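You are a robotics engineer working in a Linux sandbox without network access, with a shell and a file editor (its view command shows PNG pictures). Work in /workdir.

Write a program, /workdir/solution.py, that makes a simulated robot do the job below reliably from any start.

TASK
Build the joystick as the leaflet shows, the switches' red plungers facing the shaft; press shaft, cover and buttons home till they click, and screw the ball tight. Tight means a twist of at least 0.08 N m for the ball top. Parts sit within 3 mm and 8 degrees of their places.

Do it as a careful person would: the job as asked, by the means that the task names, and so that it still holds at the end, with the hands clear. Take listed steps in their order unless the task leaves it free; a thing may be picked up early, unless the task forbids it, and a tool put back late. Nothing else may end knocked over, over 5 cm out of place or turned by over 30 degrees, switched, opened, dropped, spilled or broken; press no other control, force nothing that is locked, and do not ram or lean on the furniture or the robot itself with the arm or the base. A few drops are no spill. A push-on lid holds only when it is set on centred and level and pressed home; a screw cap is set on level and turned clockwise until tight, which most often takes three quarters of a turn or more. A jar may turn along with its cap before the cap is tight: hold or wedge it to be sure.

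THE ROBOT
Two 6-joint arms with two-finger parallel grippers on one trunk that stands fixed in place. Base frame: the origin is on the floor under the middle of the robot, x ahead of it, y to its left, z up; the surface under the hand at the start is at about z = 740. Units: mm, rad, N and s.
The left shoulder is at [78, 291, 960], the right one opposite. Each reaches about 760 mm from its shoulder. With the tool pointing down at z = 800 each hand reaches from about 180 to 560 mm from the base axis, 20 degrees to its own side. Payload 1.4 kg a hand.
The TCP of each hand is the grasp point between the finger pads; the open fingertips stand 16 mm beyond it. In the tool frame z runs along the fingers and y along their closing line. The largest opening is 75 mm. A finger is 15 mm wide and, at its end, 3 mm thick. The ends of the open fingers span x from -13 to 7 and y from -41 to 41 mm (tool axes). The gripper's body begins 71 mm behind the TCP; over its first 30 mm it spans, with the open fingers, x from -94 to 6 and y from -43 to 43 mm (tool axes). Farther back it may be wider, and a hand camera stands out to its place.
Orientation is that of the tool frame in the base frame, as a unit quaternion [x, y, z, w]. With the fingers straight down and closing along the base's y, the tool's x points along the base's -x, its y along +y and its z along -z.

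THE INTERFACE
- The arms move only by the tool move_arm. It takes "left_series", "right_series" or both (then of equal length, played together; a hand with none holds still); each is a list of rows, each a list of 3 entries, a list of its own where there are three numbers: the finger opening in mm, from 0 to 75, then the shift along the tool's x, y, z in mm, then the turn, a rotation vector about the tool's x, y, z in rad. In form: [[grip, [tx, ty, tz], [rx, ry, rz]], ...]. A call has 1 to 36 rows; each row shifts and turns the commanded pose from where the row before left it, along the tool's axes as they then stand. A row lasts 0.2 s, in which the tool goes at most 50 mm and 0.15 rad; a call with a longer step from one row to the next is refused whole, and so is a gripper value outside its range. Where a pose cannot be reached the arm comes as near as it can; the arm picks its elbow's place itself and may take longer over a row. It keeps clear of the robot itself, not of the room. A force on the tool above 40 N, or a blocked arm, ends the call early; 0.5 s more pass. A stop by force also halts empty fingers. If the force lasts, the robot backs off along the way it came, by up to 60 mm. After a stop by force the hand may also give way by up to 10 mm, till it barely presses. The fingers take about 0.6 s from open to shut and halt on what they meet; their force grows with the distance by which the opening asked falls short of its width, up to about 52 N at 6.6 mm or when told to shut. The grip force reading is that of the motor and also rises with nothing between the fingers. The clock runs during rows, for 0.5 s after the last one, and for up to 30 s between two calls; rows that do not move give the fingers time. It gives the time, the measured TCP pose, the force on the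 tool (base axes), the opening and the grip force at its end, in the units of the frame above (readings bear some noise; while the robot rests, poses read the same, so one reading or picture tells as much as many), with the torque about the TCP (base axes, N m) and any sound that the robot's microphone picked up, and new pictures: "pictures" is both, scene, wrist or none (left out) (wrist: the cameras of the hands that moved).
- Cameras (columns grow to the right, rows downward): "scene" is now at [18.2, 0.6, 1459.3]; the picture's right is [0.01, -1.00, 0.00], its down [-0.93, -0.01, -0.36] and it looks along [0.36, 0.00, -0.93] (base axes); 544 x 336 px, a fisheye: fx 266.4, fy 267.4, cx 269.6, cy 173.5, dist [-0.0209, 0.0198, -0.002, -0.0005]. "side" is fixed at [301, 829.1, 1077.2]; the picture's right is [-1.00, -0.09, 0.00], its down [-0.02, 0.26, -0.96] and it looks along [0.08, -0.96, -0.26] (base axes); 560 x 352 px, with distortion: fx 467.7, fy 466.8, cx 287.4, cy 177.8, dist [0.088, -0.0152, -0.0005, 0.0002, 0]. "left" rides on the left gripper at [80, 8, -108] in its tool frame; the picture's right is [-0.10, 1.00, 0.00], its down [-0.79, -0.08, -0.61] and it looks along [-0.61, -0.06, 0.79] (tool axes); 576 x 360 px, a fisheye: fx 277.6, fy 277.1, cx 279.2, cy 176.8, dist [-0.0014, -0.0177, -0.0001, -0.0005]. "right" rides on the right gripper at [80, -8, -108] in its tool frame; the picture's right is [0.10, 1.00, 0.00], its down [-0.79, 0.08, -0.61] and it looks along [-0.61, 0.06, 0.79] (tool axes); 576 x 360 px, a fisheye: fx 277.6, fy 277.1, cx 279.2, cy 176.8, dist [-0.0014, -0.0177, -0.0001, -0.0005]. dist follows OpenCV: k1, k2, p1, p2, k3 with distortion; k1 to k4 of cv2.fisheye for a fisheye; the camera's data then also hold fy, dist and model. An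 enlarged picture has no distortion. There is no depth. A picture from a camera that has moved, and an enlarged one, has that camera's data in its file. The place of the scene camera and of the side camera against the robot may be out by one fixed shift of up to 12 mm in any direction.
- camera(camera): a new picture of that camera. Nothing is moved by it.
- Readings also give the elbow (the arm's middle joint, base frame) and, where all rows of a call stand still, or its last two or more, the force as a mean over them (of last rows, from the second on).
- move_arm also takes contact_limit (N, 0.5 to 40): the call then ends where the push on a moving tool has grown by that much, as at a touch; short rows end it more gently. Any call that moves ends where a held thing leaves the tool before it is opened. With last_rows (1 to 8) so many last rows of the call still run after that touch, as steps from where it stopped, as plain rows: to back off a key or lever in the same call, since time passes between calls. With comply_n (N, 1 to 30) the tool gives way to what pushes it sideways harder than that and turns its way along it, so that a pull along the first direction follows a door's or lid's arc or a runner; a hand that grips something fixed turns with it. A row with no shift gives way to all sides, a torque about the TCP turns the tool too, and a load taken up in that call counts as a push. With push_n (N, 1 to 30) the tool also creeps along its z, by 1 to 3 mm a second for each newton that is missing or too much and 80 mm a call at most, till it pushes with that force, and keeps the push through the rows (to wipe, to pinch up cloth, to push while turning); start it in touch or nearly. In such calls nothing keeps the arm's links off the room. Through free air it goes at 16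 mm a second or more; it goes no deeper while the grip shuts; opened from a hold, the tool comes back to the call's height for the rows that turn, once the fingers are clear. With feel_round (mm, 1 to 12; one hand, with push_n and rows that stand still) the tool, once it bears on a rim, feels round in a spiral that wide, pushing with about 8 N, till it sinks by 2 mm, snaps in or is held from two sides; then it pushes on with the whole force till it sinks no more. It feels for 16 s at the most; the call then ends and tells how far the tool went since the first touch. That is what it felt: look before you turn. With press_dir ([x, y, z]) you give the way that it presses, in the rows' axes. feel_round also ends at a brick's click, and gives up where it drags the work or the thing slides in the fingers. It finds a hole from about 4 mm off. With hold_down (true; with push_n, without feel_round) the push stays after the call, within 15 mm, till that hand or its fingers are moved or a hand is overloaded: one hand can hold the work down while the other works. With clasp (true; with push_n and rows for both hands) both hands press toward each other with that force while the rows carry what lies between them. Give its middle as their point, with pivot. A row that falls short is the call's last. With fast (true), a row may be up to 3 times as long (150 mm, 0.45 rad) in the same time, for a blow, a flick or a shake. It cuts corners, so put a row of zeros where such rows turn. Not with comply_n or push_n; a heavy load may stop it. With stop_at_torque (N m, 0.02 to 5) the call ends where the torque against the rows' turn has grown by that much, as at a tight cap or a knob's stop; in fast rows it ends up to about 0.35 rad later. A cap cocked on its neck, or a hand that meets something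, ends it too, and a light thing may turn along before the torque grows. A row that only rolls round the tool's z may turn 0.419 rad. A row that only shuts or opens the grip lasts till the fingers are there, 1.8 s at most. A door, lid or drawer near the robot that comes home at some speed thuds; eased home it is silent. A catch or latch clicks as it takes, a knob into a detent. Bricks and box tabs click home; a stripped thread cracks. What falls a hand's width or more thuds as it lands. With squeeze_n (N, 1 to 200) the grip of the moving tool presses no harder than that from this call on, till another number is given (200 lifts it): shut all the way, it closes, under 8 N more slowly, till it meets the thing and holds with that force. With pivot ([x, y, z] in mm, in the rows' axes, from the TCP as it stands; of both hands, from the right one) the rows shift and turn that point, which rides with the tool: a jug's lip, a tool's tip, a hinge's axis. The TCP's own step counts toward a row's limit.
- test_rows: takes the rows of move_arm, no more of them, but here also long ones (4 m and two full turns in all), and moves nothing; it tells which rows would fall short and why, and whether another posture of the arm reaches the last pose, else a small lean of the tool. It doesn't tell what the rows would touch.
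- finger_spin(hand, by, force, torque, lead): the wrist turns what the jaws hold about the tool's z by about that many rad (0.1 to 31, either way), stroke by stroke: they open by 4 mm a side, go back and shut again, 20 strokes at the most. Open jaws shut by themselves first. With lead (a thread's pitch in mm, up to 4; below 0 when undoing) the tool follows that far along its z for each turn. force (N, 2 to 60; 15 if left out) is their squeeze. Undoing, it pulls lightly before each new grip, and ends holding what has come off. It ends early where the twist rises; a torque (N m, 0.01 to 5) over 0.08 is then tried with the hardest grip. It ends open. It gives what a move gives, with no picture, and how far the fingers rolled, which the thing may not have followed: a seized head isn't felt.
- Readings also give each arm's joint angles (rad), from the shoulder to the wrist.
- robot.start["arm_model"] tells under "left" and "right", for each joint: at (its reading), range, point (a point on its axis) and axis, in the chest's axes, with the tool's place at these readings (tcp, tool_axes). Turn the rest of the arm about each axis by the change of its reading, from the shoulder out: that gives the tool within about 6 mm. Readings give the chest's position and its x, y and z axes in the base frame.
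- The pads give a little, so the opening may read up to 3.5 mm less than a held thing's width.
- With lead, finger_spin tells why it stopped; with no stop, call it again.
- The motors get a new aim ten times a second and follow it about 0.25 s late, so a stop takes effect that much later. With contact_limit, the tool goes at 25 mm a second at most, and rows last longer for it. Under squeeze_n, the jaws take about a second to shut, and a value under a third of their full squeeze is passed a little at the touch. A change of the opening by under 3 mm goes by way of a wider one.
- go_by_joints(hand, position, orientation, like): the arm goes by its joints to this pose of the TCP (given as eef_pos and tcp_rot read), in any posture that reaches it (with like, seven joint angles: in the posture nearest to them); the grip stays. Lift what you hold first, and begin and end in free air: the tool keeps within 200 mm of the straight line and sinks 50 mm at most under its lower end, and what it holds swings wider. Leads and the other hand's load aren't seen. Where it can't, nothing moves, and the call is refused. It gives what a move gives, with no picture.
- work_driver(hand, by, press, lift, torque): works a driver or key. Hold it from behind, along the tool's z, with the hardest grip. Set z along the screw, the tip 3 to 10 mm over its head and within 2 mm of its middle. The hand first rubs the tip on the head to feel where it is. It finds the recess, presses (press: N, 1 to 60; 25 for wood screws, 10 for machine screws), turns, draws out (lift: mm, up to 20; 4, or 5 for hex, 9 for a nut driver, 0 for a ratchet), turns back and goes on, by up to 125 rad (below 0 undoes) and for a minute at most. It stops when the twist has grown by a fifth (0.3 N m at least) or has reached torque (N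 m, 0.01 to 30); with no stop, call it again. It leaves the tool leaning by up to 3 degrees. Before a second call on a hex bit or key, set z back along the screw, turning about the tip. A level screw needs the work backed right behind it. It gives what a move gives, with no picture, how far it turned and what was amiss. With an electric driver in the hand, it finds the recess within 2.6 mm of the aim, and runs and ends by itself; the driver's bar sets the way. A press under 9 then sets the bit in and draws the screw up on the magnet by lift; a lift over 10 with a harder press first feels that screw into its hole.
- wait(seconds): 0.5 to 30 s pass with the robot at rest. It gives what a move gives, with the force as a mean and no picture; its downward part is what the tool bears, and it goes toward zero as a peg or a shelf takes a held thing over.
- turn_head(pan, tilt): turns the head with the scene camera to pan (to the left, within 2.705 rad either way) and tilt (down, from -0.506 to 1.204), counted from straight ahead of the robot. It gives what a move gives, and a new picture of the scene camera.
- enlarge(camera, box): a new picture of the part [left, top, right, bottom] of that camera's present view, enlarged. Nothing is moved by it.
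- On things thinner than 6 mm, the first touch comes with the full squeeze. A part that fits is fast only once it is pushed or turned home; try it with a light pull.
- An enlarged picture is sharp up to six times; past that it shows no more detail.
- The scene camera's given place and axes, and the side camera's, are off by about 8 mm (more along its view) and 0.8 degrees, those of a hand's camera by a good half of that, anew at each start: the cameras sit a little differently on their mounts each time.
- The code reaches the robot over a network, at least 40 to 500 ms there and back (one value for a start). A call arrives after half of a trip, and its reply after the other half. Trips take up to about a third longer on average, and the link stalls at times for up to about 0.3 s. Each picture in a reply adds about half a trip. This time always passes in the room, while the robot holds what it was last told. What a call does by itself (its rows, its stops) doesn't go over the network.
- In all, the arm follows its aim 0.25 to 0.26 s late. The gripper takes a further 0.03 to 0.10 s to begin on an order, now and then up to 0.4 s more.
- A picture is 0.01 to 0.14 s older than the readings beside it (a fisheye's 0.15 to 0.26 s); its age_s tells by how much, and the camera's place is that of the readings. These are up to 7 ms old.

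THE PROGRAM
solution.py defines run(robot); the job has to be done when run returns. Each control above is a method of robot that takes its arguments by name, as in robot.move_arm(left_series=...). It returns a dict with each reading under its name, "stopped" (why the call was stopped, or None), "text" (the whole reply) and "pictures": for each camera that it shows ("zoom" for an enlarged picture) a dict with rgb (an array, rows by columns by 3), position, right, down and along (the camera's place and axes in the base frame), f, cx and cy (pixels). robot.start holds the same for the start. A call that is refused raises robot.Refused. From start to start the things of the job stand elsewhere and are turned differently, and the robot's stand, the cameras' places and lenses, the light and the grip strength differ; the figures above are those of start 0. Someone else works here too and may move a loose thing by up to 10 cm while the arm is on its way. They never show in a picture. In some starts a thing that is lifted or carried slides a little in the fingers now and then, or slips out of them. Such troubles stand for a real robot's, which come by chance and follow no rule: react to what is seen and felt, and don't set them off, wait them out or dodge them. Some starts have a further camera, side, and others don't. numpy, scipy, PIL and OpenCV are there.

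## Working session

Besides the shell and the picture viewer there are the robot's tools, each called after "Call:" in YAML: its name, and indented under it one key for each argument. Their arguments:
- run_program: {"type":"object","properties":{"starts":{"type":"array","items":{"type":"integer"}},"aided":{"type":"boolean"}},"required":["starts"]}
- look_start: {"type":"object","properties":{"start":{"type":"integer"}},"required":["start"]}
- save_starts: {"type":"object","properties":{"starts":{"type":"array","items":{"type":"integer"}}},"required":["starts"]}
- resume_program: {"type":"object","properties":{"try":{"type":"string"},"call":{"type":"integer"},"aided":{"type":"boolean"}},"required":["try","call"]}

Start 0 reads:
clock: 0.0
left_eef_pos: [297.7, 148.3, 1013.4]
left_tcp_rot: [0.002, 1.0, -0.004, -0.001]
left_wrist_force: [0.0, 0.1, -0.9]
left_torque: [-0.01, -0.01, -0.02]
left_finger_gap: 75.1
left_finger_force: 0.1
left_joint angles: [0.49, 0.188, 0.0, 1.487, 1.464, 1.562, 0.485]
left_elbow: [121.4, 266.5, 1217.5]
right_eef_pos: [317.2, -106.3, 959.6]
right_tcp_rot: [-0.003, 1.0, -0.002, 0.004]
right_wrist_force: [-0.1, -0.7, 0.3]
right_torque: [-0.01, 0.04, -0.01]
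right_finger_gap: 75.1
right_finger_force: 0.2
right_joint angles: [0.576, 0.326, 0.0, 1.524, 1.286, 1.58, 0.571]
right_elbow: [146.9, -242.6, 1209.9]
chest position: [-0.1, -0.1, 960.0]
chest axes: [[1.0, 0.0004, 0.0], [-0.0004, 1.0, 0.0], [0.0, 0.0, 1.0]]
head pan, tilt: [0.01, 1.199]
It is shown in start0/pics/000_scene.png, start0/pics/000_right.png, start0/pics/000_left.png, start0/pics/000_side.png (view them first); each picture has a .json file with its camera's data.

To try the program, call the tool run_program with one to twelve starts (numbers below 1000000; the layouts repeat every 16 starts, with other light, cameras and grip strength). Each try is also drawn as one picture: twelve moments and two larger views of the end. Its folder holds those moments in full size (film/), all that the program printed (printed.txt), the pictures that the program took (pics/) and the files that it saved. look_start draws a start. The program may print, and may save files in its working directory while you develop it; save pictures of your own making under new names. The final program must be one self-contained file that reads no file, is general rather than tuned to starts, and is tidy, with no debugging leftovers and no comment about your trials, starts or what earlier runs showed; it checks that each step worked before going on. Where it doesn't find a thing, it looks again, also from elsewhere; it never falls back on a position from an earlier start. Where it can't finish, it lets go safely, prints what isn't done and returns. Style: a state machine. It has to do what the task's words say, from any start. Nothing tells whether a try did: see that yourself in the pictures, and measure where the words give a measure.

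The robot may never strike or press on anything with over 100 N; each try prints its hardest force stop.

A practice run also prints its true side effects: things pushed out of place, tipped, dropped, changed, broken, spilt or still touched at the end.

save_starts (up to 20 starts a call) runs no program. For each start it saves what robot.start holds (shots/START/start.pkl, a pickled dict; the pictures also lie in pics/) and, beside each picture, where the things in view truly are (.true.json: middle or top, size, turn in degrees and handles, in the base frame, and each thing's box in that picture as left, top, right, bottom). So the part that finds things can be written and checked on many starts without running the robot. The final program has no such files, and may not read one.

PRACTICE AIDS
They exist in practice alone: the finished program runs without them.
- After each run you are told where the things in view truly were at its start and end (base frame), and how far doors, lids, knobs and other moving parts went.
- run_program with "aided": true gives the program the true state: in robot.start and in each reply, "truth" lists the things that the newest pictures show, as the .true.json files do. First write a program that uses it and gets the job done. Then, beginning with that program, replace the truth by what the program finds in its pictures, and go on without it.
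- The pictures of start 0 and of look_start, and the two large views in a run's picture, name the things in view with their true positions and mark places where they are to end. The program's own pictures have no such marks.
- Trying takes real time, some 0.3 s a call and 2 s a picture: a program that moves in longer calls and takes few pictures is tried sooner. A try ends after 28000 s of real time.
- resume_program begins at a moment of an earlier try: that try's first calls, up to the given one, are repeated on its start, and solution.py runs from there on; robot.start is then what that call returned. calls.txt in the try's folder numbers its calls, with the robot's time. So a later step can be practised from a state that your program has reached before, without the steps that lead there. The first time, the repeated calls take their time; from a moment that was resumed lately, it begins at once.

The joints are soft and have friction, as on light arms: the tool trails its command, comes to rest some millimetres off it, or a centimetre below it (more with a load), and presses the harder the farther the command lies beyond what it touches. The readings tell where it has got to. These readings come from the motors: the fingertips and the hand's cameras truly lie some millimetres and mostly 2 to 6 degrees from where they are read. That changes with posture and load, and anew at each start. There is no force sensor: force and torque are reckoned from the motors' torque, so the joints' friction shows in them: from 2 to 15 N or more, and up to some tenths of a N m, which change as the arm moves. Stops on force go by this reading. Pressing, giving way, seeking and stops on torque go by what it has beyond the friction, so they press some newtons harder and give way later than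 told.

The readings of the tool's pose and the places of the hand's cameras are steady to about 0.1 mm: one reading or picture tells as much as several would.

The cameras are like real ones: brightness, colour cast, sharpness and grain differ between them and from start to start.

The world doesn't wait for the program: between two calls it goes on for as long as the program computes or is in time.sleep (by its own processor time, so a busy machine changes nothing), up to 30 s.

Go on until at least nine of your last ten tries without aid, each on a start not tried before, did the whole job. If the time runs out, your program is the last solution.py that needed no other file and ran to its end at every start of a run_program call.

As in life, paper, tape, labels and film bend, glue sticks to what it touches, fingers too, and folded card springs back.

```bash
cd /workdir; ls -laR . | head -100; nproc; free -g; python3 -c "import numpy, scipy, cv2, sys; print(sys.version, numpy.__version__, scipy.__version__, cv2.__version__)"; pip list 2>/dev/null
```

```text
.:
total 16
drwxr-xr-x  4 agent agent 4096 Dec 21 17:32 .
drwxr-xr-x 22 root  root  4096 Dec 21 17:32 ..
drwxr-xr-x  2 agent agent 4096 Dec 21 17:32 pics
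drwxr-xr-x  3 agent agent 4096 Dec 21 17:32 start0

./pics:
total 8
drwxr-xr-x 2 agent agent 4096 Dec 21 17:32 .
drwxr-xr-x 4 agent agent 4096 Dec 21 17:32 ..

./start0:
total 12
drwxr-xr-x 3 agent agent 4096 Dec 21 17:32 .
drwxr-xr-x 4 agent agent 4096 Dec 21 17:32 ..
drwxr-xr-x 2 agent agent 4096 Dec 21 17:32 pics

./start0/pics:
total 1124
drwxr-xr-x 2 agent agent   4096 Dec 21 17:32 .
drwxr-xr-x 3 agent agent   4096 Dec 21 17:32 ..
-rw-r--r-- 1 agent agent    277 Jan  1  1970 000_left.json
-rw-r--r-- 1 agent agent 285684 Jan  1  1970 000_left.png
-rw-r--r-- 1 agent agent    277 Jan  1  1970 000_right.json
-rw-r--r-- 1 agent agent 278097 Jan  1  1970 000_right.png
-rw-r--r-- 1 agent agent    267 Jan  1  1970 000_scene.json
-rw-r--r-- 1 agent agent 268301 Jan  1  1970 000_scene.png
-rw-r--r-- 1 agent agent    274 Jan  1  1970 000_side.json
-rw-r--r-- 1 agent agent 287939 Jan  1  1970 000_side.png
2
               total        used        free      shared  buff/cache   available
Mem:               3           0           3           0           0           3
Swap:              0           0           0
3.13.15 (main, Aug  5 2026, 12:25:43) [GCC 15.3.0] 2.3.5 1.16.1 4.12.0
```

View /workdir/start0/pics/000_scene.png

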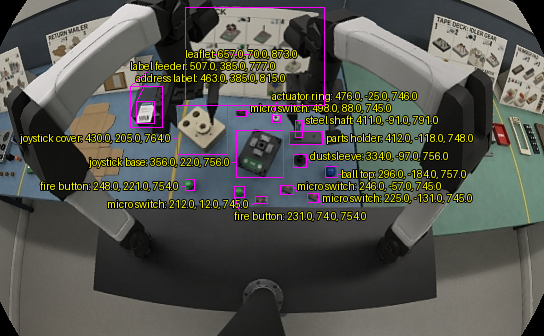

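View /workdir/start0/pics/000_right.png

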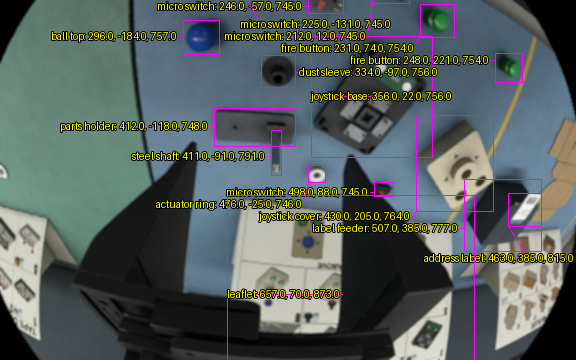

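View /workdir/start0/pics/000_left.png

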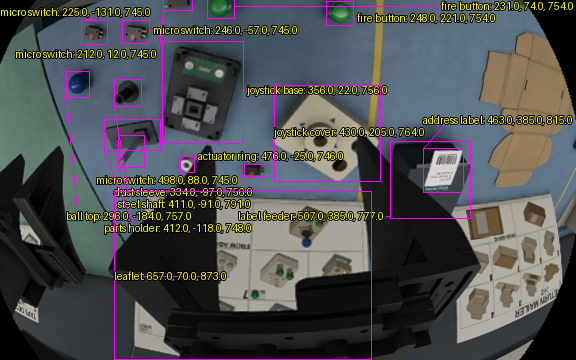

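View /workdir/start0/pics/000_side.png

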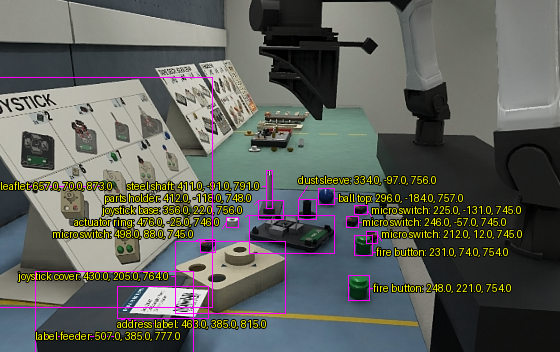

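Call:
save_starts:
  starts: [0,1,2,3,4,5,6,7,8,9,10,11,12,13,14,15]

```text
shots/0: start.pkl, pics/000_scene.true.json, pics/000_right.true.json, pics/000_left.true.json, pics/000_side.true.json
shots/1: start.pkl, pics/000_scene.true.json, pics/000_right.true.json, pics/000_left.true.json, pics/000_side.true.json
shots/2: start.pkl, pics/000_scene.true.json, pics/000_right.true.json, pics/000_left.true.json, pics/000_side.true.json
shots/3: start.pkl, pics/000_scene.true.json, pics/000_right.true.json, pics/000_left.true.json, pics/000_side.true.json
shots/4: start.pkl, pics/000_scene.true.json, pics/000_right.true.json, pics/000_left.true.json, pics/000_side.true.json
shots/5: start.pkl, pics/000_scene.true.json, pics/000_right.true.json, pics/000_left.true.json, pics/000_side.true.json
shots/6: start.pkl, pics/000_scene.true.json, pics/000_right.true.json, pics/000_left.true.json, pics/000_side.true.json
shots/7: start.pkl, pics/000_scene.true.json, pics/000_right.true.json, pics/000_left.true.json, pics/000_side.true.json
shots/8: start.pkl, pics/000_scene.true.json, pics/000_right.true.json, pics/000_left.true.json, pics/000_side.true.json
shots/9: start.pkl, pics/000_scene.true.json, pics/000_right.true.json, pics/000_left.true.json, pics/000_side.true.json
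shots/10: start.pkl, pics/000_scene.true.json, pics/000_right.true.json, pics/000_left.true.json, pics/000_side.true.json
shots/11: start.pkl, pics/000_scene.true.json, pics/000_right.true.json, pics/000_left.true.json, pics/000_side.true.json
shots/12: start.pkl, pics/000_scene.true.json, pics/000_right.true.json, pics/000_left.true.json, pics/000_side.true.json
shots/13: start.pkl, pics/000_scene.true.json, pics/000_right.true.json, pics/000_left.true.json, pics/000_side.true.json
shots/14: start.pkl, pics/000_scene.true.json, pics/000_right.true.json, pics/000_left.true.json, pics/000_side.true.json
shots/15: start.pkl, pics/000_scene.true.json, pics/000_right.true.json, pics/000_left.true.json, pics/000_side.true.json
```

```bash
cd /workdir; cat start0/pics/*.json; echo; ls -R shots | head -50; cat shots/0/pics/*scene.true.json
```

```text
{"position": [218.4, 157.7, 1121.1], "right": [0.1025, 0.9947, -0.0092], "down": [0.7872, -0.0754, 0.6121], "along": [0.6081, -0.0699, -0.7907], "f": 277.6, "cx": 279.2, "cy": 176.8, "fy": 277.1, "dist": [-0.0014, -0.0177, -0.0001, -0.0005], "model": "fisheye", "age_s": 0.187}{"position": [237.1, -114.3, 1068.2], "right": [-0.1022, 0.9947, -0.0047], "down": [0.7809, 0.0831, 0.6191], "along": [0.6162, 0.0596, -0.7853], "f": 277.6, "cx": 279.2, "cy": 176.8, "fy": 277.1, "dist": [-0.0014, -0.0177, -0.0001, -0.0005], "model": "fisheye", "age_s": 0.246}{"position": [18.2, 0.6, 1459.3], "right": [0.0107, -0.9999, 0.0], "down": [-0.9313, -0.0099, -0.364], "along": [0.364, 0.0039, -0.9314], "f": 266.4, "cx": 269.6, "cy": 173.5, "fy": 267.4, "dist": [-0.0209, 0.0198, -0.002, -0.0005], "model": "fisheye", "age_s": 0.22}{"position": [301.0, 829.1, 1077.2], "right": [-0.9964, -0.085, 0.0], "down": [-0.0223, 0.2615, -0.9649], "along": [0.0821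, -0.9614, -0.2625], "f": 467.7, "cx": 287.4, "cy": 177.8, "fy": 466.8, "dist": [0.088, -0.0152, -0.0005, 0.0002, 0], "model": "radial", "age_s": 0.026}
shots:
0
1
10
11
12
13
14
15
2
3
4
5
6
7
8
9

shots/0:
pics
start.pkl

shots/0/pics:
000_left.json
000_left.png
000_left.true.json
000_right.json
000_right.png
000_right.true.json
000_scene.json
000_scene.png
000_scene.true.json
000_side.json
000_side.png
000_side.true.json

shots/1:
pics
start.pkl

shots/1/pics:
000_left.json
000_left.png
000_left.true.json
000_right.json
000_right.png
000_right.true.json
000_scene.json
000_scene.png
000_scene.true.json
{"time_s": 0.0, "things": [{"name": "joystick base", "centre": [356.0, 22.0, 756.0], "size": [96.0, 132.0, 33.0], "yaw": -113.0, "tilt": 0, "foot_top_z": [740.0, 773.0], "box": [236, 130, 283, 177]}, {"name": "micro switch", "centre": [246.0, -57.0, 745.0], "size": [34.0, 20.0, 10.0], "yaw": 68.0, "tilt": 0, "foot_top_z": [740.0, 750.0], "box": [280, 185, 293, 194]}, {"name": "micro switch", "centre": [225.0, -131.0, 745.0], "size": [34.0, 20.0, 10.0], "yaw": 61.0, "tilt": 0, "foot_top_z": [740.0, 750.0], "box": [307, 193, 318, 202]}, {"name": "micro switch", "centre": [498.0, 88.0, 745.0], "size": [34.0, 20.0, 10.0], "yaw": 84.0, "tilt": 0, "foot_top_z": [740.0, 750.0], "box": [235, 110, 246, 116]}, {"name": "micro switch", "centre": [212.0, 12.0, 745.0], "size": [34.0, 20.0, 10.0], "yaw": -93.0, "tilt": 0, "foot_top_z": [740.0, 750.0], "box": [255, 196, 267, 203]}, {"name": "actuator ring", "centre": [476.0, -25.0, 746.0], "size": [23.0, 23.0, 12.0], "yaw": -29.0, "tilt": 0, "foot_top_z": [740.0, 752.0], "box": [272, 115, 280, 122]}, {"name": "dust sleeve", "centre": [334.0, -97.0, 756.0], "size": [38.0, 38.0, 32.0], "yaw": -6.0, "tilt": 0, "foot_top_z": [740.0, 771.0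], "box": [293, 154, 306, 167]}, {"name": "steel shaft", "centre": [411.0, -91.0, 791.0], "size": [10.0, 10.0, 90.0], "yaw": -89.0, "tilt": 0, "foot_top_z": [746.0, 836.0], "box": [295, 120, 302, 137]}, {"name": "joystick cover", "centre": [430.0, 205.0, 764.0], "size": [96.0, 132.0, 49.0], "yaw": 142.0, "tilt": 0, "foot_top_z": [740.0, 789.0], "box": [177, 105, 227, 154]}, {"name": "fire button", "centre": [231.0, 74.0, 754.0], "size": [29.0, 29.0, 29.0], "yaw": -118.0, "tilt": 0, "foot_top_z": [740.0, 769.0], "box": [234, 186, 244, 197]}, {"name": "fire button", "centre": [248.0, 221.0, 754.0], "size": [29.0, 29.0, 29.0], "yaw": -172.0, "tilt": 0, "foot_top_z": [740.0, 769.0], "box": [185, 179, 194, 190]}, {"name": "ball top", "centre": [296.0, -184.0, 757.0], "size": [34.0, 34.0, 33.0], "yaw": 57.0, "tilt": 0, "foot_top_z": [740.0, 773.0], "box": [325, 166, 337, 177]}, {"name": "parts holder", "centre": [412.0, -118.0, 748.0], "size": [100.0, 44.0, 17.0], "yaw": -89.0, "tilt": 0, "foot_top_z": [740.0, 757.0], "box": [289, 131, 322, 144]}, {"name": "address label", "centre": [463.0, 385.0, 815.0], "size": [52.0, 78.0, 0.0], "yaw": -90.0, "tilt": 0, "foot_top_z": [815.0, 816.0], "box": [136, 101, 154, 123]}, {"name": "label feeder", "centre": [507.0, 385.0, 777.0], "size": [120.0, 118.0, 75.0], "yaw": -90.0, "tilt": 0, "foot_top_z": [740.0, 815.0], "box": [130, 86, 162, 127]}, {"name": "leaflet", "centre": [657.0, 70.0, 873.0], "size": [420.0, 193.0, 265.0], "yaw": -96.0, "tilt": 0, "foot_top_z": [740.0, 1005.0], "box": [185, 7, 324, 105]}]}
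```

```bash
cd /workdir; cat > dump.py <<'E'
import json,glob,pickle
for s in range(16):
    T={}
    for f in sorted(glob.glob(f'shots/{s}/pics/*.true.json')):
        for t in json.load(open(f))['things']:
            T[(t['name'],tuple(t['centre']))]=t
    st=pickle.load(open(f'shots/{s}/start.pkl','rb'))
    print('== start',s,list(st['pictures']),st['left_eef_pos'],st['right_eef_pos'],st['chest position'], st['head pan, tilt'])
    for k,t in T.items():
        print('  ',t['name'],t['centre'],t['size'],t['yaw'],t['foot_top_z'],{k:v for k,v in t.items() if k not in('name','centre','size','yaw','tilt','foot_top_z','box')} or '')
E
python3 dump.py; python3 -c "
import pickle
st=pickle.load(open('shots/0/start.pkl','rb'))
for k,v in st.items():
    if k!='pictures': print(k,':',v)
print({k:v for k,v in st['pictures']['left'].items() if k!='rgb'})
"
```

```text
== start 0 ['scene', 'right', 'left', 'side'] [297.7, 148.3, 1013.4] [317.2, -106.3, 959.6] [-0.1, -0.1, 960.0] [0.01, 1.199]
   joystick base [356.0, 22.0, 756.0] [96.0, 132.0, 33.0] -113.0 [740.0, 773.0] 
   micro switch [246.0, -57.0, 745.0] [34.0, 20.0, 10.0] 68.0 [740.0, 750.0] 
   micro switch [225.0, -131.0, 745.0] [34.0, 20.0, 10.0] 61.0 [740.0, 750.0] 
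   micro switch [498.0, 88.0, 745.0] [34.0, 20.0, 10.0] 84.0 [740.0, 750.0] 
   micro switch [212.0, 12.0, 745.0] [34.0, 20.0, 10.0] -93.0 [740.0, 750.0] 
   actuator ring [476.0, -25.0, 746.0] [23.0, 23.0, 12.0] -29.0 [740.0, 752.0] 
   dust sleeve [334.0, -97.0, 756.0] [38.0, 38.0, 32.0] -6.0 [740.0, 771.0] 
   steel shaft [411.0, -91.0, 791.0] [10.0, 10.0, 90.0] -89.0 [746.0, 836.0] 
   joystick cover [430.0, 205.0, 764.0] [96.0, 132.0, 49.0] 142.0 [740.0, 789.0] 
   fire button [231.0, 74.0, 754.0] [29.0, 29.0, 29.0] -118.0 [740.0, 769.0] 
   fire button [248.0, 221.0, 754.0] [29.0, 29.0, 29.0] -172.0 [740.0, 769.0] 
   ball top [296.0, -184.0, 757.0] [34.0, 34.0, 33.0] 57.0 [740.0, 773.0] 
   parts holder [412.0, -118.0, 748.0] [100.0, 44.0, 17.0] -89.0 [740.0, 757.0] 
   address label [463.0, 385.0, 815.0] [52.0, 78.0, 0.0] -90.0 [815.0, 816.0] 
   label feeder [507.0, 385.0, 777.0] [120.0, 118.0, 75.0] -90.0 [740.0, 815.0] 
   leaflet [657.0, 70.0, 873.0] [420.0, 193.0, 265.0] -96.0 [740.0, 1005.0] 
== start 1 ['scene', 'right', 'left', 'side'] [315.8, 235.5, 991.1] [270.6, -26.0, 960.4] [0.1, 0.1, 960.1] [0.677, 0.967]
   joystick base [365.0, 106.0, 756.0] [96.0, 132.0, 33.0] 95.0 [740.0, 773.0] 
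   micro switch [481.0, 120.0, 745.0] [34.0, 20.0, 10.0] -99.0 [740.0, 750.0] 
   micro switch [277.0, -183.0, 745.0] [34.0, 20.0, 10.0] 161.0 [740.0, 750.0] 
   micro switch [224.0, 42.0, 745.0] [34.0, 20.0, 10.0] 11.0 [740.0, 750.0] 
   micro switch [421.0, -18.0, 745.0] [34.0, 20.0, 10.0] -95.0 [740.0, 750.0] 
   actuator ring [358.0, -162.0, 746.0] [23.0, 23.0, 12.0] -29.0 [740.0, 752.0] 
   dust sleeve [475.0, -62.0, 756.0] [38.0, 38.0, 32.0] -105.0 [740.0, 771.0] 
   steel shaft [367.0, -1.0, 791.0] [10.0, 10.0, 90.0] -94.0 [746.0, 836.0] 
   joystick cover [499.0, 247.0, 764.0] [96.0, 132.0, 49.0] -6.0 [740.0, 789.0] 
   fire button [234.0, 172.0, 754.0] [29.0, 29.0, 29.0] 147.0 [740.0, 769.0] 
   fire button [247.0, 238.0, 754.0] [29.0, 29.0, 29.0] -52.0 [740.0, 769.0] 
   ball top [292.0, 5.0, 757.0] [34.0, 34.0, 33.0] 34.0 [740.0, 773.0] 
   parts holder [365.0, -28.0, 748.0] [100.0, 44.0, 17.0] -94.0 [740.0, 757.0] 
   address label [463.0, 435.0, 815.0] [52.0, 78.0, 0.0] -90.0 [815.0, 816.0] 
   label feeder [507.0, 435.0, 777.0] [120.0, 118.0, 75.0] -90.0 [740.0, 815.0] 
stopped : None
text : clock: 0.0
left_eef_pos: [297.7, 148.3, 1013.4]
left_tcp_rot: [0.002, 1.0, -0.004, -0.001]
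left_wrist_force: [0.0, 0.1, -0.9]
left_torque: [-0.01, -0.01, -0.02]
left_finger_gap: 75.1
left_finger_force: 0.1
left_joint angles: [0.49, 0.188, 0.0, 1.487, 1.464, 1.562, 0.485]
left_elbow: [121.4, 266.5, 1217.5]
right_eef_pos: [317.2, -106.3, 959.6]
right_tcp_rot: [-0.003, 1.0, -0.002, 0.004]
right_wrist_force: [-0.1, -0.7, 0.3]
right_torque: [-0.01, 0.04, -0.01]
right_finger_gap: 75.1
right_finger_force: 0.2
right_joint angles: [0.576, 0.326, 0.0, 1.524, 1.286, 1.58, 0.571]
right_elbow: [146.9, -242.6, 1209.9]
chest position: [-0.1, -0.1, 960.0]
chest axes: [[1.0, 0.0004, 0.0], [-0.0004, 1.0, 0.0], [0.0, 0.0, 1.0]]
head pan, tilt: [0.01, 1.199]
clock : 0.0
left_eef_pos : [297.7, 148.3, 1013.4]
left_tcp_rot : [0.002, 1.0, -0.004, -0.001]
left_wrist_force : [0.0, 0.1, -0.9]
left_torque : [-0.01, -0.01, -0.02]
left_finger_gap : 75.1
left_finger_force : 0.1
left_joint angles : [0.49, 0.188, 0.0, 1.487, 1.464, 1.562, 0.485]
left_elbow : [121.4, 266.5, 1217.5]
right_eef_pos : [317.2, -106.3, 959.6]
right_tcp_rot : [-0.003, 1.0, -0.002, 0.004]
right_wrist_force : [-0.1, -0.7, 0.3]
right_torque : [-0.01, 0.04, -0.01]
right_finger_gap : 75.1
right_finger_force : 0.2
right_joint angles : [0.576, 0.326, 0.0, 1.524, 1.286, 1.58, 0.571]
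right_elbow : [146.9, -242.6, 1209.9]
chest position : [-0.1, -0.1, 960.0]
chest axes : [[1.0, 0.0004, 0.0], [-0.0004, 1.0, 0.0], [0.0, 0.0, 1.0]]
head pan, tilt : [0.01, 1.199]
arm_model : {'left': {'at': [0.49079, 0.18815, 0.0, 1.4865, 1.46346, 1.56207, 0.48573], 'range': [[-2.58309, 3.01942], [-1.53589, 2.05949], [0.0, 0.0], [0.03491, 3.05433], [-1.53589, 1.53589], [0.03491, 3.10669], [-2.05949, 2.05949]], 'point': [[60.0, 300.0, -40.9], [77.6, 290.6, 0.0], [77.6, 290.6, 0.0], [121.2, 267.3, 259.3], [341.6, 149.5, 293.6], [376.6, 130.8, 219.7], [341.8, 149.1, 184.3]], 'axis': [[0.0, 0.0, -1.0], [0.4714, 0.8819, 0.0], [0.0, 0.0, 0.0], [0.4714, 0.8819, 0.0], [0.4714, 0.8819, 0.0], [0.8819, -0.4714, 0.0034], [0.0011, 0.0093, 1.0]], 'slides': [False, False, False, False, False, False, False], 'tcp': [297.6, 148.1, 53.4], 'tool_axes': [[-1.0, 0.0052, 0.0011], [0.0051, 0.9999, -0.0093], [-0.0011, -0.0093, -1.0]]}, 'right': {'at': [0.57578, 0.32673, 0.0, 1.5235, 1.28596, 1.579, 0.57107], 'range': [[-2.58309, 3.01942], [-1.53589, 2.05949], [0.0, 0.0], [0.03491, 3.05433], [-1.53589, 1.53589], [0.03491, 3.10669], [-2.05949, 2.05949]], 'point': [[60.0, -300.0, -40.9], [76.8, -289.1, 0.0], [76.8, -289.1, 0.0], [147.8, -243.0, 250.0], [359.2, -105.7, 240.1], [392.7, -84.0, 166.3], [359.9, -105.7, 130.8]], 'axis': [[0.0, 0.0, 1.0], [-0.5445, 0.8388, 0.0], [0.0, 0.0, 0.0], [-0.5445, 0.8388, 0.0], [-0.5445, 0.8388, 0.0], [-0.8387, -0.5445, -0.0054], [0.009, -0.0039, -1.0]], 'slides': [False, False, False, False, False, False, False], 'tcp': [317.1, -106.4, -0.6], 'tool_axes': [[-1.0, -0.0048, -0.0089], [-0.0047, 1.0, -0.0039], [0.009, -0.0039, -1.0]]}}
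{'position': array([ 218.4,  157.7, 1121.1]), 'right': array([ 0.1025,  0.9947, -0.0092]), 'down': array([ 0.7872, -0.0754,  0.6121]), 'along': array([ 0.6081, -0.0699, -0.7907]), 'f': 277.6, 'cx': 279.2, 'cy': 176.8, 'fy': 277.1, 'dist': array([-0.0014, -0.0177, -0.0001, -0.0005]), 'model': 'fisheye', 'age_s': 0.187}Traceback (most recent call last):
  File "/workdir/dump.py", line 10, in <module>
    print('  ',t['name'],t['centre'],t['size'],t['yaw'],t['foot_top_z'],{k:v for k,v in t.items() if k not in('name','centre','size','yaw','tilt','foot_top_z','box')} or '')
                                     ~^^^^^^^^
KeyError: 'size'
```

```bash
cd /workdir; python3 -c "
import cv2,numpy as np
ims=[cv2.imread(f'shots/{s}/pics/000_scene.png') for s in range(16)]
print([i.shape for i in ims])
ims=[cv2.resize(i[20:260,120:420],None,fx=1.6,fy=1.6,interpolation=cv2.INTER_CUBIC) for i in ims]
cv2.imwrite('pics/all.png',np.vstack([np.hstack(ims[i*4:i*4+4]) for i in range(4)]))
"
```

```text
[(336, 544, 3), (336, 544, 3), (336, 544, 3), (336, 544, 3), (336, 544, 3), (336, 544, 3), (336, 544, 3), (336, 544, 3), (336, 544, 3), (336, 544, 3), (336, 544, 3), (336, 544, 3), (336, 544, 3), (336, 544, 3), (336, 544, 3), (336, 544, 3)]
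```

View /workdir/pics/all.png

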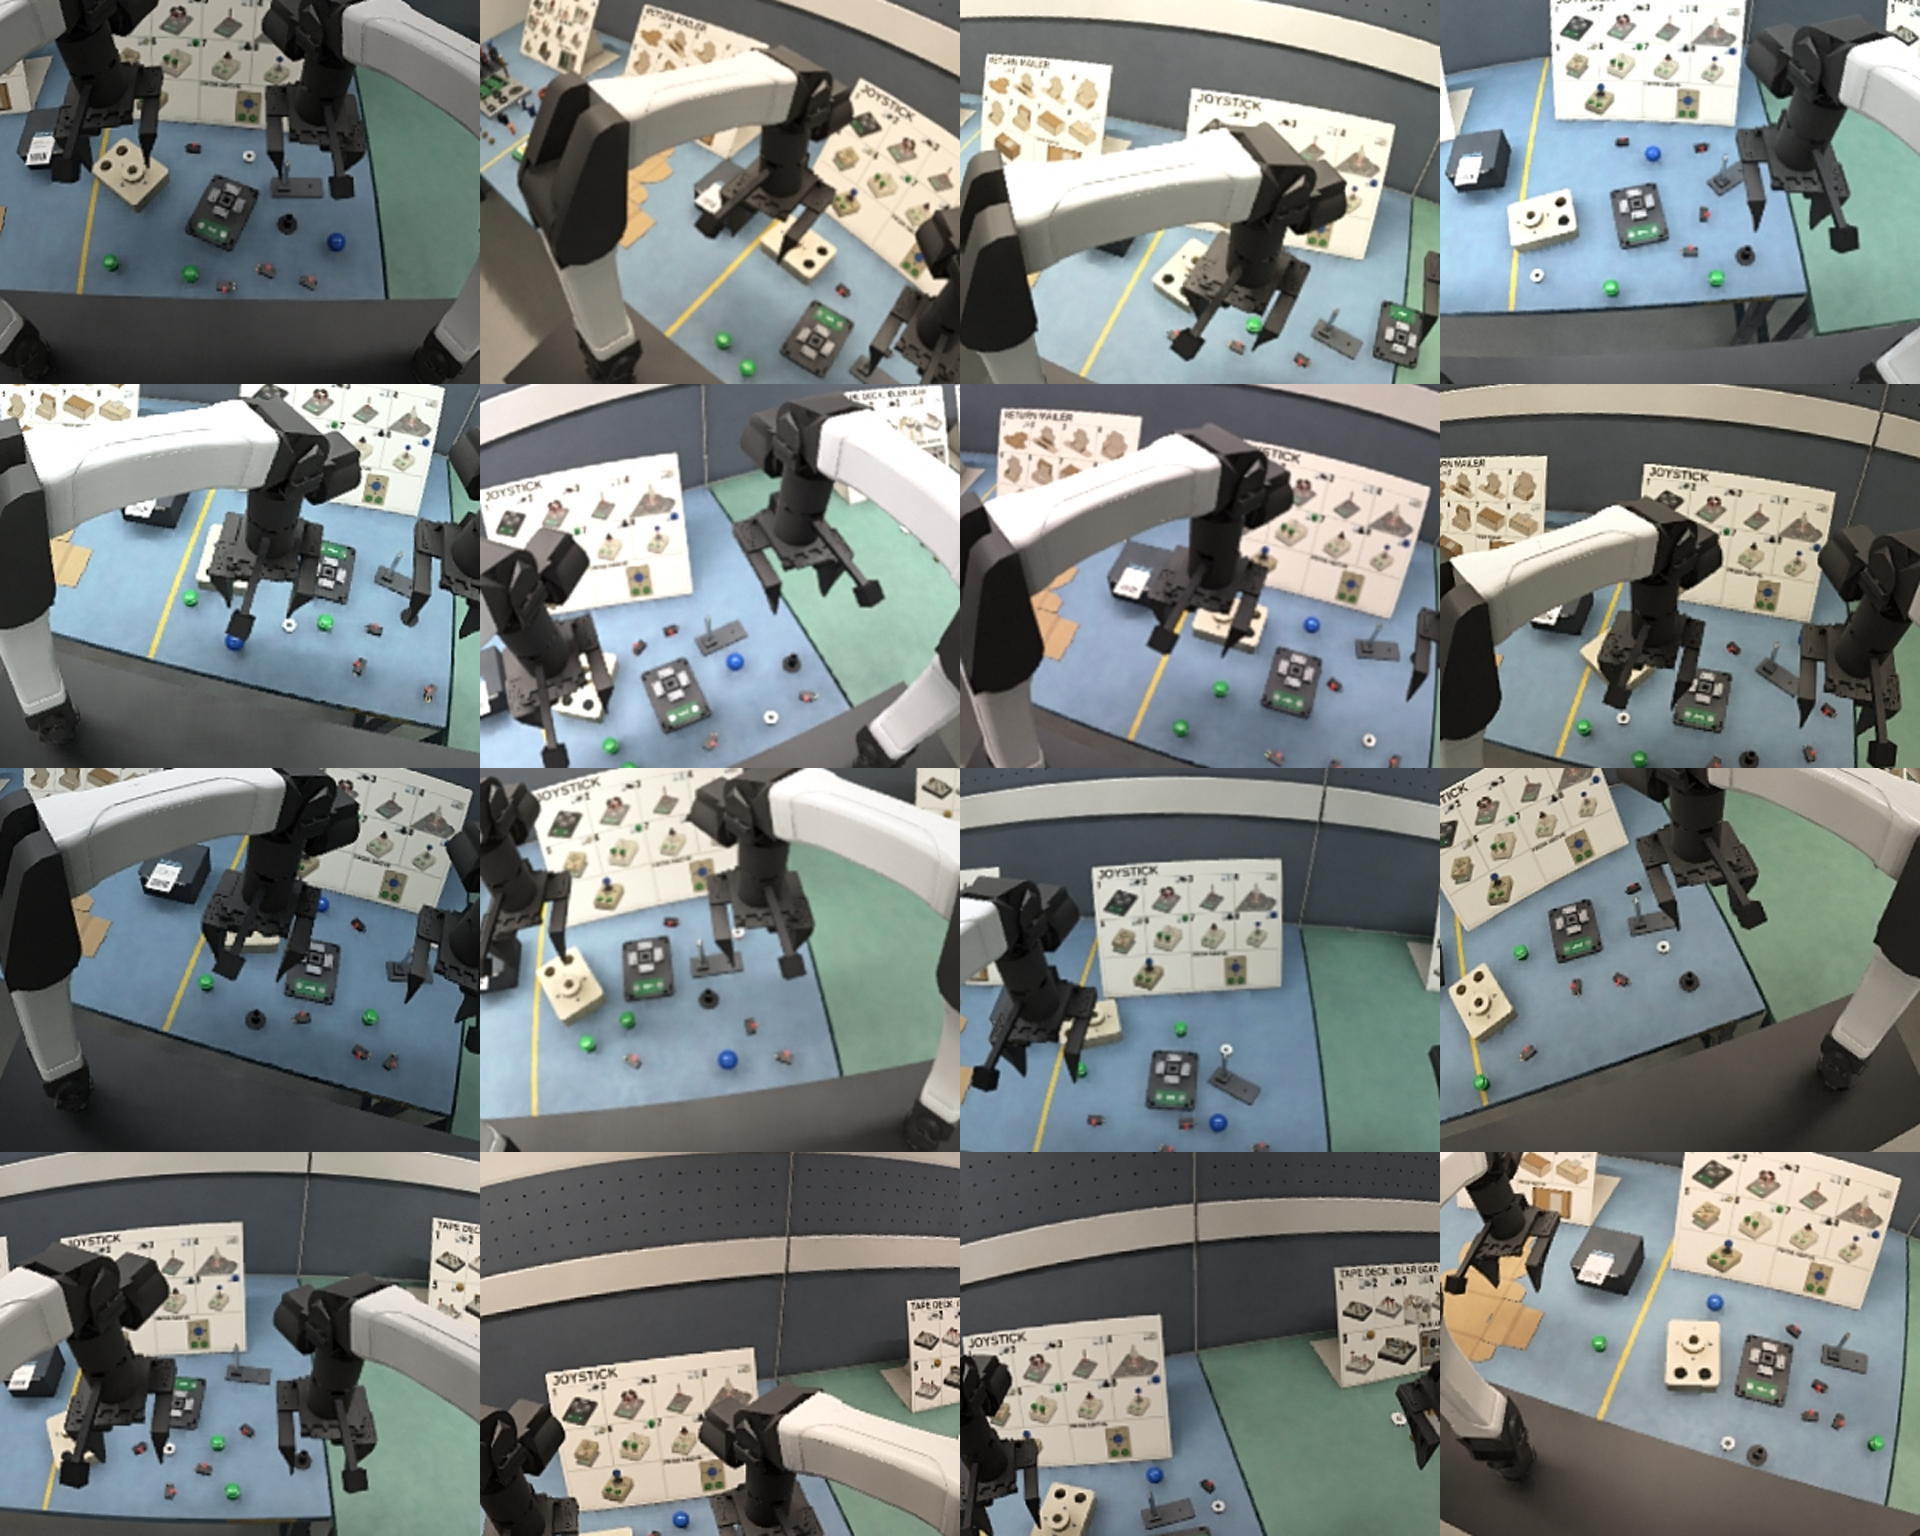

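```bash
cd /workdir; cat > dump.py <<'E'
import json,glob,pickle
for s in range(16):
    T={}
    for f in sorted(glob.glob(f'shots/{s}/pics/*.true.json')):
        for t in json.load(open(f))['things']:
            if 'centre' not in t: continue
            T[(t['name'],tuple(t['centre']))]=t
    st=pickle.load(open(f'shots/{s}/start.pkl','rb'))
    print('== start',s,len(st['pictures']),st['left_eef_pos'],st['right_eef_pos'], st['head pan, tilt'])
    print('  '+'; '.join(f"{t['name'].split()[-1]} {int(t['centre'][0])},{int(t['centre'][1])},{int(t['foot_top_z'][0])} y{int(t['yaw'])}" for k,t in T.items() if 'size' in t and t['name'].split()[-1] not in('label',)))
E
python3 dump.py; grep -ho '"name": "[^"]*"' shots/*/pics/*.true.json | sort | uniq -c; python3 -c "
import json
for t in json.load(open('shots/1/pics/000_scene.true.json'))['things']:
    if 'size' not in t: print(t)"
```

```text
== start 0 4 [297.7, 148.3, 1013.4] [317.2, -106.3, 959.6] [0.01, 1.199]
  base 356,22,740 y-113; switch 246,-57,740 y68; switch 225,-131,740 y61; switch 498,88,740 y84; switch 212,12,740 y-93; ring 476,-25,740 y-29; sleeve 334,-97,740 y-6; shaft 411,-91,746 y-89; cover 430,205,740 y142; button 231,74,740 y-118; button 248,221,740 y-172; top 296,-184,740 y57; holder 412,-118,740 y-89; feeder 507,385,740 y-90; leaflet 657,70,740 y-96
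== start 1 4 [315.8, 235.5, 991.1] [270.6, -26.0, 960.4] [0.677, 0.967]
  base 365,106,740 y95; switch 481,120,740 y-99; switch 277,-183,740 y161; switch 224,42,740 y11; switch 421,-18,740 y-95; ring 358,-162,740 y-29; sleeve 475,-62,740 y-105; shaft 367,-1,746 y-94; cover 499,247,740 y-6; button 234,172,740 y147; button 247,238,740 y-52; top 292,5,740 y34; holder 365,-28,740 y-94; feeder 507,435,740 y-90
== start 2 4 [262.2, 81.3, 987.3] [337.8, -207.2, 987.2] [0.375, 0.92]
  base 479,-220,740 y90; switch 362,-40,740 y-104; switch 223,-58,740 y-155; switch 351,87,740 y84; switch 330,202,740 y92; ring 310,-114,740 y132; sleeve 290,-39,740 y152; shaft 436,-68,746 y-104; cover 461,221,740 y-107; button 547,27,740 y169; button 397,69,740 y-102; top 459,95,740 y-162; holder 430,-94,740 y-104
== start 3 4 [282.9, 431.3, 955.4] [285.9, -172.0, 1001.4] [-0.077, 1.103]
  base 459,32,740 y-81; switch 375,-60,740 y85; switch 618,-111,740 y-78; switch 454,-98,740 y-8; switch 650,65,740 y89; ring 341,228,740 y111; sleeve 357,-165,740 y-116; shaft 524,-140,746 y-57; cover 454,223,740 y12; button 311,-103,740 y35; button 306,86,740 y74; top 601,-3,740 y-149
== start 4 4 [267.7, 48.5, 960.0] [280.5, -180.6, 1006.0] [0.258, 1.162]
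  base 486,-50,740 y88; switch 383,-155,740 y88; switch 283,-279,740 y158; switch 546,59,740 y8; switch 301,-136,740 y167; ring 348,2,740 y-52; sleeve 428,-226,740 y88; shaft 505,-171,746 y-102; cover 452,144,740 y-87; button 367,-60,740 y-123; button 353,191,740 y-94; top 291,90,740 y48; holder 499,-198,740 y-102; feeder 557,335,740 y-90
== start 5 4 [267.0, 65.1, 988.3] [289.5, -266.5, 1027.2] [-0.424, 1.019]
  base 354,-82,740 y-90; switch 242,-109,740 y-54; switch 488,-127,740 y-92; switch 479,-50,740 y124; switch 245,-307,740 y-126; ring 238,-224,740 y55; sleeve 321,-314,740 y18; shaft 432,-186,746 y-87; cover 434,70,740 y-123; button 301,63,740 y-62; button 245,46,740 y-40; top 366,-212,740 y-29; holder 434,-213,740 y-87; feeder 507,285,740 y-90
== start 6 4 [311.1, 125.0, 999.7] [336.1, -205.7, 978.6] [0.323, 1.004]
  base 431,-20,740 y-90; switch 289,-136,740 y0; switch 447,-104,740 y-115; switch 278,-26,740 y73; switch 323,-247,740 y172; ring 354,-188,740 y-7; sleeve 567,-278,740 y57; shaft 554,-156,746 y-77; cover 517,131,740 y-1; button 370,105,740 y106; button 274,149,740 y106; top 565,-31,740 y-20; holder 560,-183,740 y-77; feeder 557,335,740 y-90
== start 7 4 [321.0, 92.2, 960.2] [298.8, -145.8, 1007.8] [0.182, 0.897]
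  base 454,36,740 y-92; switch 583,-10,740 y-131; switch 325,-8,740 y-25; switch 467,-217,740 y-125; switch 373,-181,740 y24; ring 380,177,740 y-121; sleeve 342,-67,740 y-47; shaft 548,-89,746 y-121; cover 501,220,740 y-34; button 303,126,740 y140; button 342,244,740 y-61; top 629,-163,740 y-177; holder 535,-112,740 y-121; feeder 607,385,740 y-90
== start 8 4 [262.6, 74.4, 994.1] [290.2, -163.3, 992.6] [0.302, 1.18]
  base 429,2,740 y-85; switch 326,1,740 y117; switch 291,-123,740 y-107; switch 293,-184,740 y-25; switch 562,-68,740 y-127; ring 579,-238,740 y-102; sleeve 298,79,740 y-128; shaft 485,-167,746 y-74; cover 471,155,740 y19; button 361,-124,740 y-71; button 336,186,740 y-76; top 583,20,740 y131; holder 492,-193,740 y-74; feeder 557,335,740 y-90
== start 9 4 [355.3, 218.8, 979.9] [321.0, -88.2, 959.5] [-0.143, 1.171]
  base 451,96,740 y-90; switch 307,-82,740 y2; switch 550,40,740 y-106; switch 241,-130,740 y62; switch 272,136,740 y49; ring 503,-89,740 y137; sleeve 369,-13,740 y-8; shaft 440,-10,746 y-89; cover 432,249,740 y117; button 308,215,740 y-9; button 344,138,740 y-30; top 246,-31,740 y107; holder 441,-37,740 y-89; feeder 507,435,740 y-90; leaflet 699,71,740 y-85
== start 10 4 [326.2, 223.3, 1009.9] [299.2, -398.1, 952.5] [0.042, 0.885]
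  base 481,80,740 y-90; switch 344,-93,740 y88; switch 386,43,740 y-81; switch 378,219,740 y-89; switch 330,76,740 y56; ring 557,-25,740 y46; sleeve 307,-13,740 y-13; shaft 490,-20,746 y-120; cover 597,275,740 y-161; button 484,271,740 y-141; button 601,73,740 y-130; top 387,-14,740 y5; holder 477,-44,740 y-120; feeder 607,435,740 y-90
== start 11 4 [268.8, 452.8, 1009.1] [290.4, -163.5, 1013.6] [-0.356, 1.201]
  base 516,20,740 y-93; switch 370,-37,740 y-141; switch 388,50,740 y163; switch 574,-122,740 y102; switch 297,173,740 y110; ring 410,-136,740 y-15; sleeve 325,-157,740 y30; shaft 479,-109,746 y-97; cover 424,240,740 y108; button 502,139,740 y117; button 267,273,740 y68; top 578,-179,740 y-163
== start 12 4 [301.9, 138.7, 1018.0] [312.7, -113.5, 959.6] [0.007, 0.909]
  base 587,123,740 y83; switch 427,67,740 y79; switch 471,194,740 y-52; switch 380,125,740 y-3; switch 511,-21,740 y-136; ring 468,135,740 y-129; sleeve 443,-127,740 y-105; shaft 670,2,746 y-98; cover 483,340,740 y-64; button 373,9,740 y142; button 479,38,740 y-73; top 606,257,740 y141; holder 666,-25,740 y-98
== start 13 4 [298.0, 153.8, 1004.7] [301.7, -143.0, 958.5] [-0.23, 0.731]
  base 409,-49,740 y-90; switch 548,-267,740 y-133; switch 385,-163,740 y138; switch 303,166,740 y-70; switch 512,20,740 y149; ring 421,-309,740 y-77; sleeve 341,52,740 y167; shaft 475,-148,746 y-82; cover 481,123,740 y-180; button 304,-148,740 y129; button 291,-50,740 y-82; top 539,-43,740 y173; holder 478,-174,740 y-82; feeder 557,285,740 y-90
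== start 14 4 [353.1, 174.0, 959.8] [273.7, -446.7, 1016.9] [-0.257, 0.82]
  base 351,-59,740 y-2; switch 232,-16,740 y99; switch 249,-185,740 y-93; switch 488,-149,740 y30; switch 229,47,740 y-122; ring 431,-156,740 y-113; sleeve 386,272,740 y-147; shaft 442,-31,746 y-87; cover 467,144,740 y65; button 286,126,740 y59; button 293,358,740 y101; top 530,-49,740 y-104; holder 443,-58,740 y-87; feeder 507,435,740 y-90; leaflet 695,101,740 y-98
== start 15 4 [303.7, 388.2, 955.5] [353.1, -364.2, 958.5] [0.295, 1.201]
  base 379,-34,740 y-87; switch 379,-148,740 y-103; switch 486,-71,740 y65; switch 317,-137,740 y104; switch 324,-198,740 y-12; ring 219,-4,740 y117; sleeve 216,-61,740 y-10; shaft 457,-161,746 y-85; cover 359,104,740 y-74; button 299,-276,740 y-172; button 330,283,740 y-43; top 488,96,740 y54
     64 "name": "actuator ring"
     52 "name": "address label"
     64 "name": "ball top"
      8 "name": "brown mailer right front ear"
     32 "name": "brown mailer right inner wall"
     12 "name": "brown mailer right outer wall"
     12 "name": "brown mailer right wall top"
     64 "name": "dust sleeve"
    128 "name": "fire button"
     64 "name": "joystick base"
     64 "name": "joystick cover"
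     44 "name": "label feeder"
     12 "name": "leaflet"
    256 "name": "micro switch"
     52 "name": "parts holder"
     64 "name": "steel shaft"
{'name': 'brown mailer right inner wall', 'centre': [324.0, 556.0, 741.0], 'handles': [[324.0, 538.0, 741.0]], 'moves': 'turns', 'axis': [-1.0, 0.0, 0.0], 'pivot': [324.0, 582.0, 741.0], 'now': 0.0, 'shut_open': [90.0, 0.0], 'box': [207, 152, 230, 176]}
```

```bash
cd /workdir; cat > solution.py <<'E'
import numpy as np, cv2
def save(n,p): cv2.imwrite(n, p['rgb'][...,::-1])
def run(robot):
    r=robot.turn_head(pan=0.05,tilt=0.85)
    print(r['text']); print(r.keys())
    save('scene.png',r['pictures']['scene'])
    r=robot.enlarge(camera='scene',box=[200,100,340,220])
    print(r['text']); print({k:v for k,v in r['pictures']['zoom'].items() if k!='rgb'}, r['pictures']['zoom']['rgb'].shape)
    save('z.png',r['pictures']['zoom'])
    print([m for m in dir(robot)])
E
```

```text
(no output)
```

Call:
run_program:
  starts: [3]
  aided: true

```text
start 3: the program ran to its end; ended at 3 s after 2 calls; force stops 0; side effects: none; picture: runs/002_start3/film.png
truly, at the start (base frame, mm): joystick base middle [459.0, 32.0, 756.0], turned -81.0 degrees; micro switch middle [375.0, -60.0, 745.0], turned 85.0 degrees; micro switch middle [618.0, -111.0, 745.0], turned -78.0 degrees; micro switch middle [454.0, -98.0, 745.0], turned -8.0 degrees; micro switch middle [650.0, 65.0, 745.0], turned 89.0 degrees; actuator ring middle [341.0, 228.0, 746.0], turned 111.0 degrees; dust sleeve middle [357.0, -165.0, 756.0], turned -116.0 degrees; steel shaft middle [524.0, -140.0, 791.0], turned -57.0 degrees; joystick cover middle [454.0, 223.0, 764.0], turned 12.0 degrees; fire button middle [311.0, -103.0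, 754.0], turned 35.0 degrees; fire button middle [306.0, 86.0, 754.0], turned 74.0 degrees; ball top middle [601.0, -3.0, 757.0], turned -149.0 degrees; brown mailer right front ear middle [347.0, 573.0, 741.0], turned to -0.0 degrees (shut 90.0, open 0.0); brown mailer right inner wall middle [424.0, 506.0, 741.0], turned to 0.0 degrees (shut 90.0, open 0.0); brown mailer right wall top middle [424.0, 535.0, 741.0], turned to 0.0 degrees (shut 90.0, open 0.0); brown mailer right outer wall middle [424.0, 565.0, 741.0], turned to -0.0 degrees (shut 90.0, open 0.0)
truly, at the end (base frame, mm): joystick base middle [459.0, 32.0, 756.0], turned -81.0 degrees; micro switch middle [375.0, -60.0, 745.0], turned 85.0 degrees; micro switch middle [618.0, -111.0, 745.0], turned -78.0 degrees; micro switch middle [454.0, -98.0, 745.0], turned -8.0 degrees; micro switch middle [650.0, 65.0, 745.0], turned 89.0 degrees; actuator ring middle [341.0, 228.0, 746.0], turned 111.0 degrees; dust sleeve middle [357.0, -165.0, 756.0], turned -116.0 degrees; steel shaft middle [524.0, -140.0, 791.0], turned -57.0 degrees; joystick cover middle [454.0, 223.0, 764.0], turned 12.0 degrees; fire button middle [311.0, -103.0, 754.0], turned 35.0 degrees; fire button middle [306.0, 86.0, 754.0], turned 74.0 degrees; ball top middle [601.0, -3.0, 757.0], turned -149.0 degrees; brown mailer right front ear middle [347.0, 573.0, 741.0], turned to -0.0 degrees (shut 90.0, open 0.0); brown mailer right inner wall middle [424.0, 506.0, 741.0], turned to 0.0 degrees (shut 90.0, open 0.0); brown mailer right wall top middle [424.0, 535.0, 741.0], turned to 0.0 degrees (shut 90.0, open 0.0); brown mailer right outer wall middle [424.0, 565.0, 741.0], turned to -0.0 degrees (shut 90.0, open 0.0)
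truly, parts that move: brown mailer right front ear turns from 90 (shut) to 0 (open) degrees: -0 at the start, -0 to -0 on the way, -0 at the end; brown mailer right inner wall turns from 90 (shut) to 0 (open) degrees: 0 at the start, 0 to 0 on the way, 0 at the end; brown mailer right wall top turns from 90 (shut) to 0 (open) degrees: 0 at the start, 0 to 0 on the way, 0 at the end; brown mailer right outer wall turns from 90 (shut) to 0 (open) degrees: -0 at the start, -0 to -0 on the way, -0 at the end
clock: 1.4
left_eef_pos: [282.9, 431.3, 955.4]
left_tcp_rot: [-0.002, 1.0, 0.007, -0.003]
left_wrist_force: [0.1, -0.1, 0.5]
left_torque: [0.0, 0.0, -0.02]
left_finger_gap: 74.8
left_finger_force: 0.0
left_joint angles: [-0.45, 0.099, 0.0, 1.82, 1.22, 1.585, -0.445]
left_elbow: [101.6, 319.2, 1220.3]
right_eef_pos: [286.0, -172.1, 1001.4]
right_tcp_rot: [0.0, 1.0, 0.004, 0.0]
right_wrist_force: [0.5, 0.2, -0.4]
right_torque: [0.02, 0.02, 0.04]
right_finger_gap: 75.1
right_finger_force: 0.0
right_joint angles: [0.438, 0.099, 0.0, 1.637, 1.401, 1.564, 0.438]
right_elbow: [105.1, -280.1, 1224.4]
chest position: [0.1, -0.0, 960.0]
chest axes: [[1.0, 0.0, 0.0], [0.0, 1.0, 0.0], [0.0, 0.0, 1.0]]
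head pan, tilt: [0.049, 0.852]
dict_keys(['stopped', 'text', 'clock', 'left_eef_pos', 'left_tcp_rot', 'left_wrist_force', 'left_torque', 'left_finger_gap', 'left_finger_force', 'left_joint angles', 'left_elbow', 'right_eef_pos', 'right_tcp_rot', 'right_wrist_force', 'right_torque', 'right_finger_gap', 'right_finger_force', 'right_joint angles', 'right_elbow', 'chest position', 'chest axes', 'head pan, tilt', 'truth', 'pictures'])
3.69 times; it has an f, cx and cy of its own
{'position': array([  46.8,    4.5, 1486.8]), 'right': array([ 0.0484, -0.9988,  0.    ]), 'down': array([-0.7516, -0.0364, -0.6586]), 'along': array([ 0.6579,  0.0319, -0.7525]), 'f': 981.7, 'cx': 270.1, 'cy': 325.7, 'age_s': 0.235} (544, 544, 3)
['Refused', '__class__', '__delattr__', '__dict__', '__dir__', '__doc__', '__eq__', '__firstlineno__', '__format__', '__ge__', '__getattr__', '__getattribute__', '__getstate__', '__gt__', '__hash__', '__init__', '__init_subclass__', '__le__', '__lt__', '__module__', '__ne__', '__new__', '__reduce__', '__reduce_ex__', '__repr__', '__setattr__', '__sizeof__', '__static_attributes__', '__str__', '__subclasshook__', '__weakref__', '_answer', '_n', 'start']
```

```bash
cd /workdir; ls -R runs | head -60; cat runs/002_start3/calls.txt
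```

```text
runs:
002_start3

runs/002_start3:
calls.txt
film
film.png
pics
printed.txt
scene.png
solution.py
z.png

runs/002_start3/film:
00_0s.png
01_0s.png
02_0s.png
03_1s.png
04_1s.png
05_1s.png
06_1s.png
07_1s.png
08_1s.png
09_3s.png
10_3s.png
11_3s.png

runs/002_start3/pics:
000_left.json
000_left.png
000_right.json
000_right.png
000_scene.json
000_scene.png
000_side.json
000_side.png
001_scene.json
001_scene.png
002_zoom.json
002_zoom.png
1 1.4 s turn_head
2 2.2 s enlarge
```

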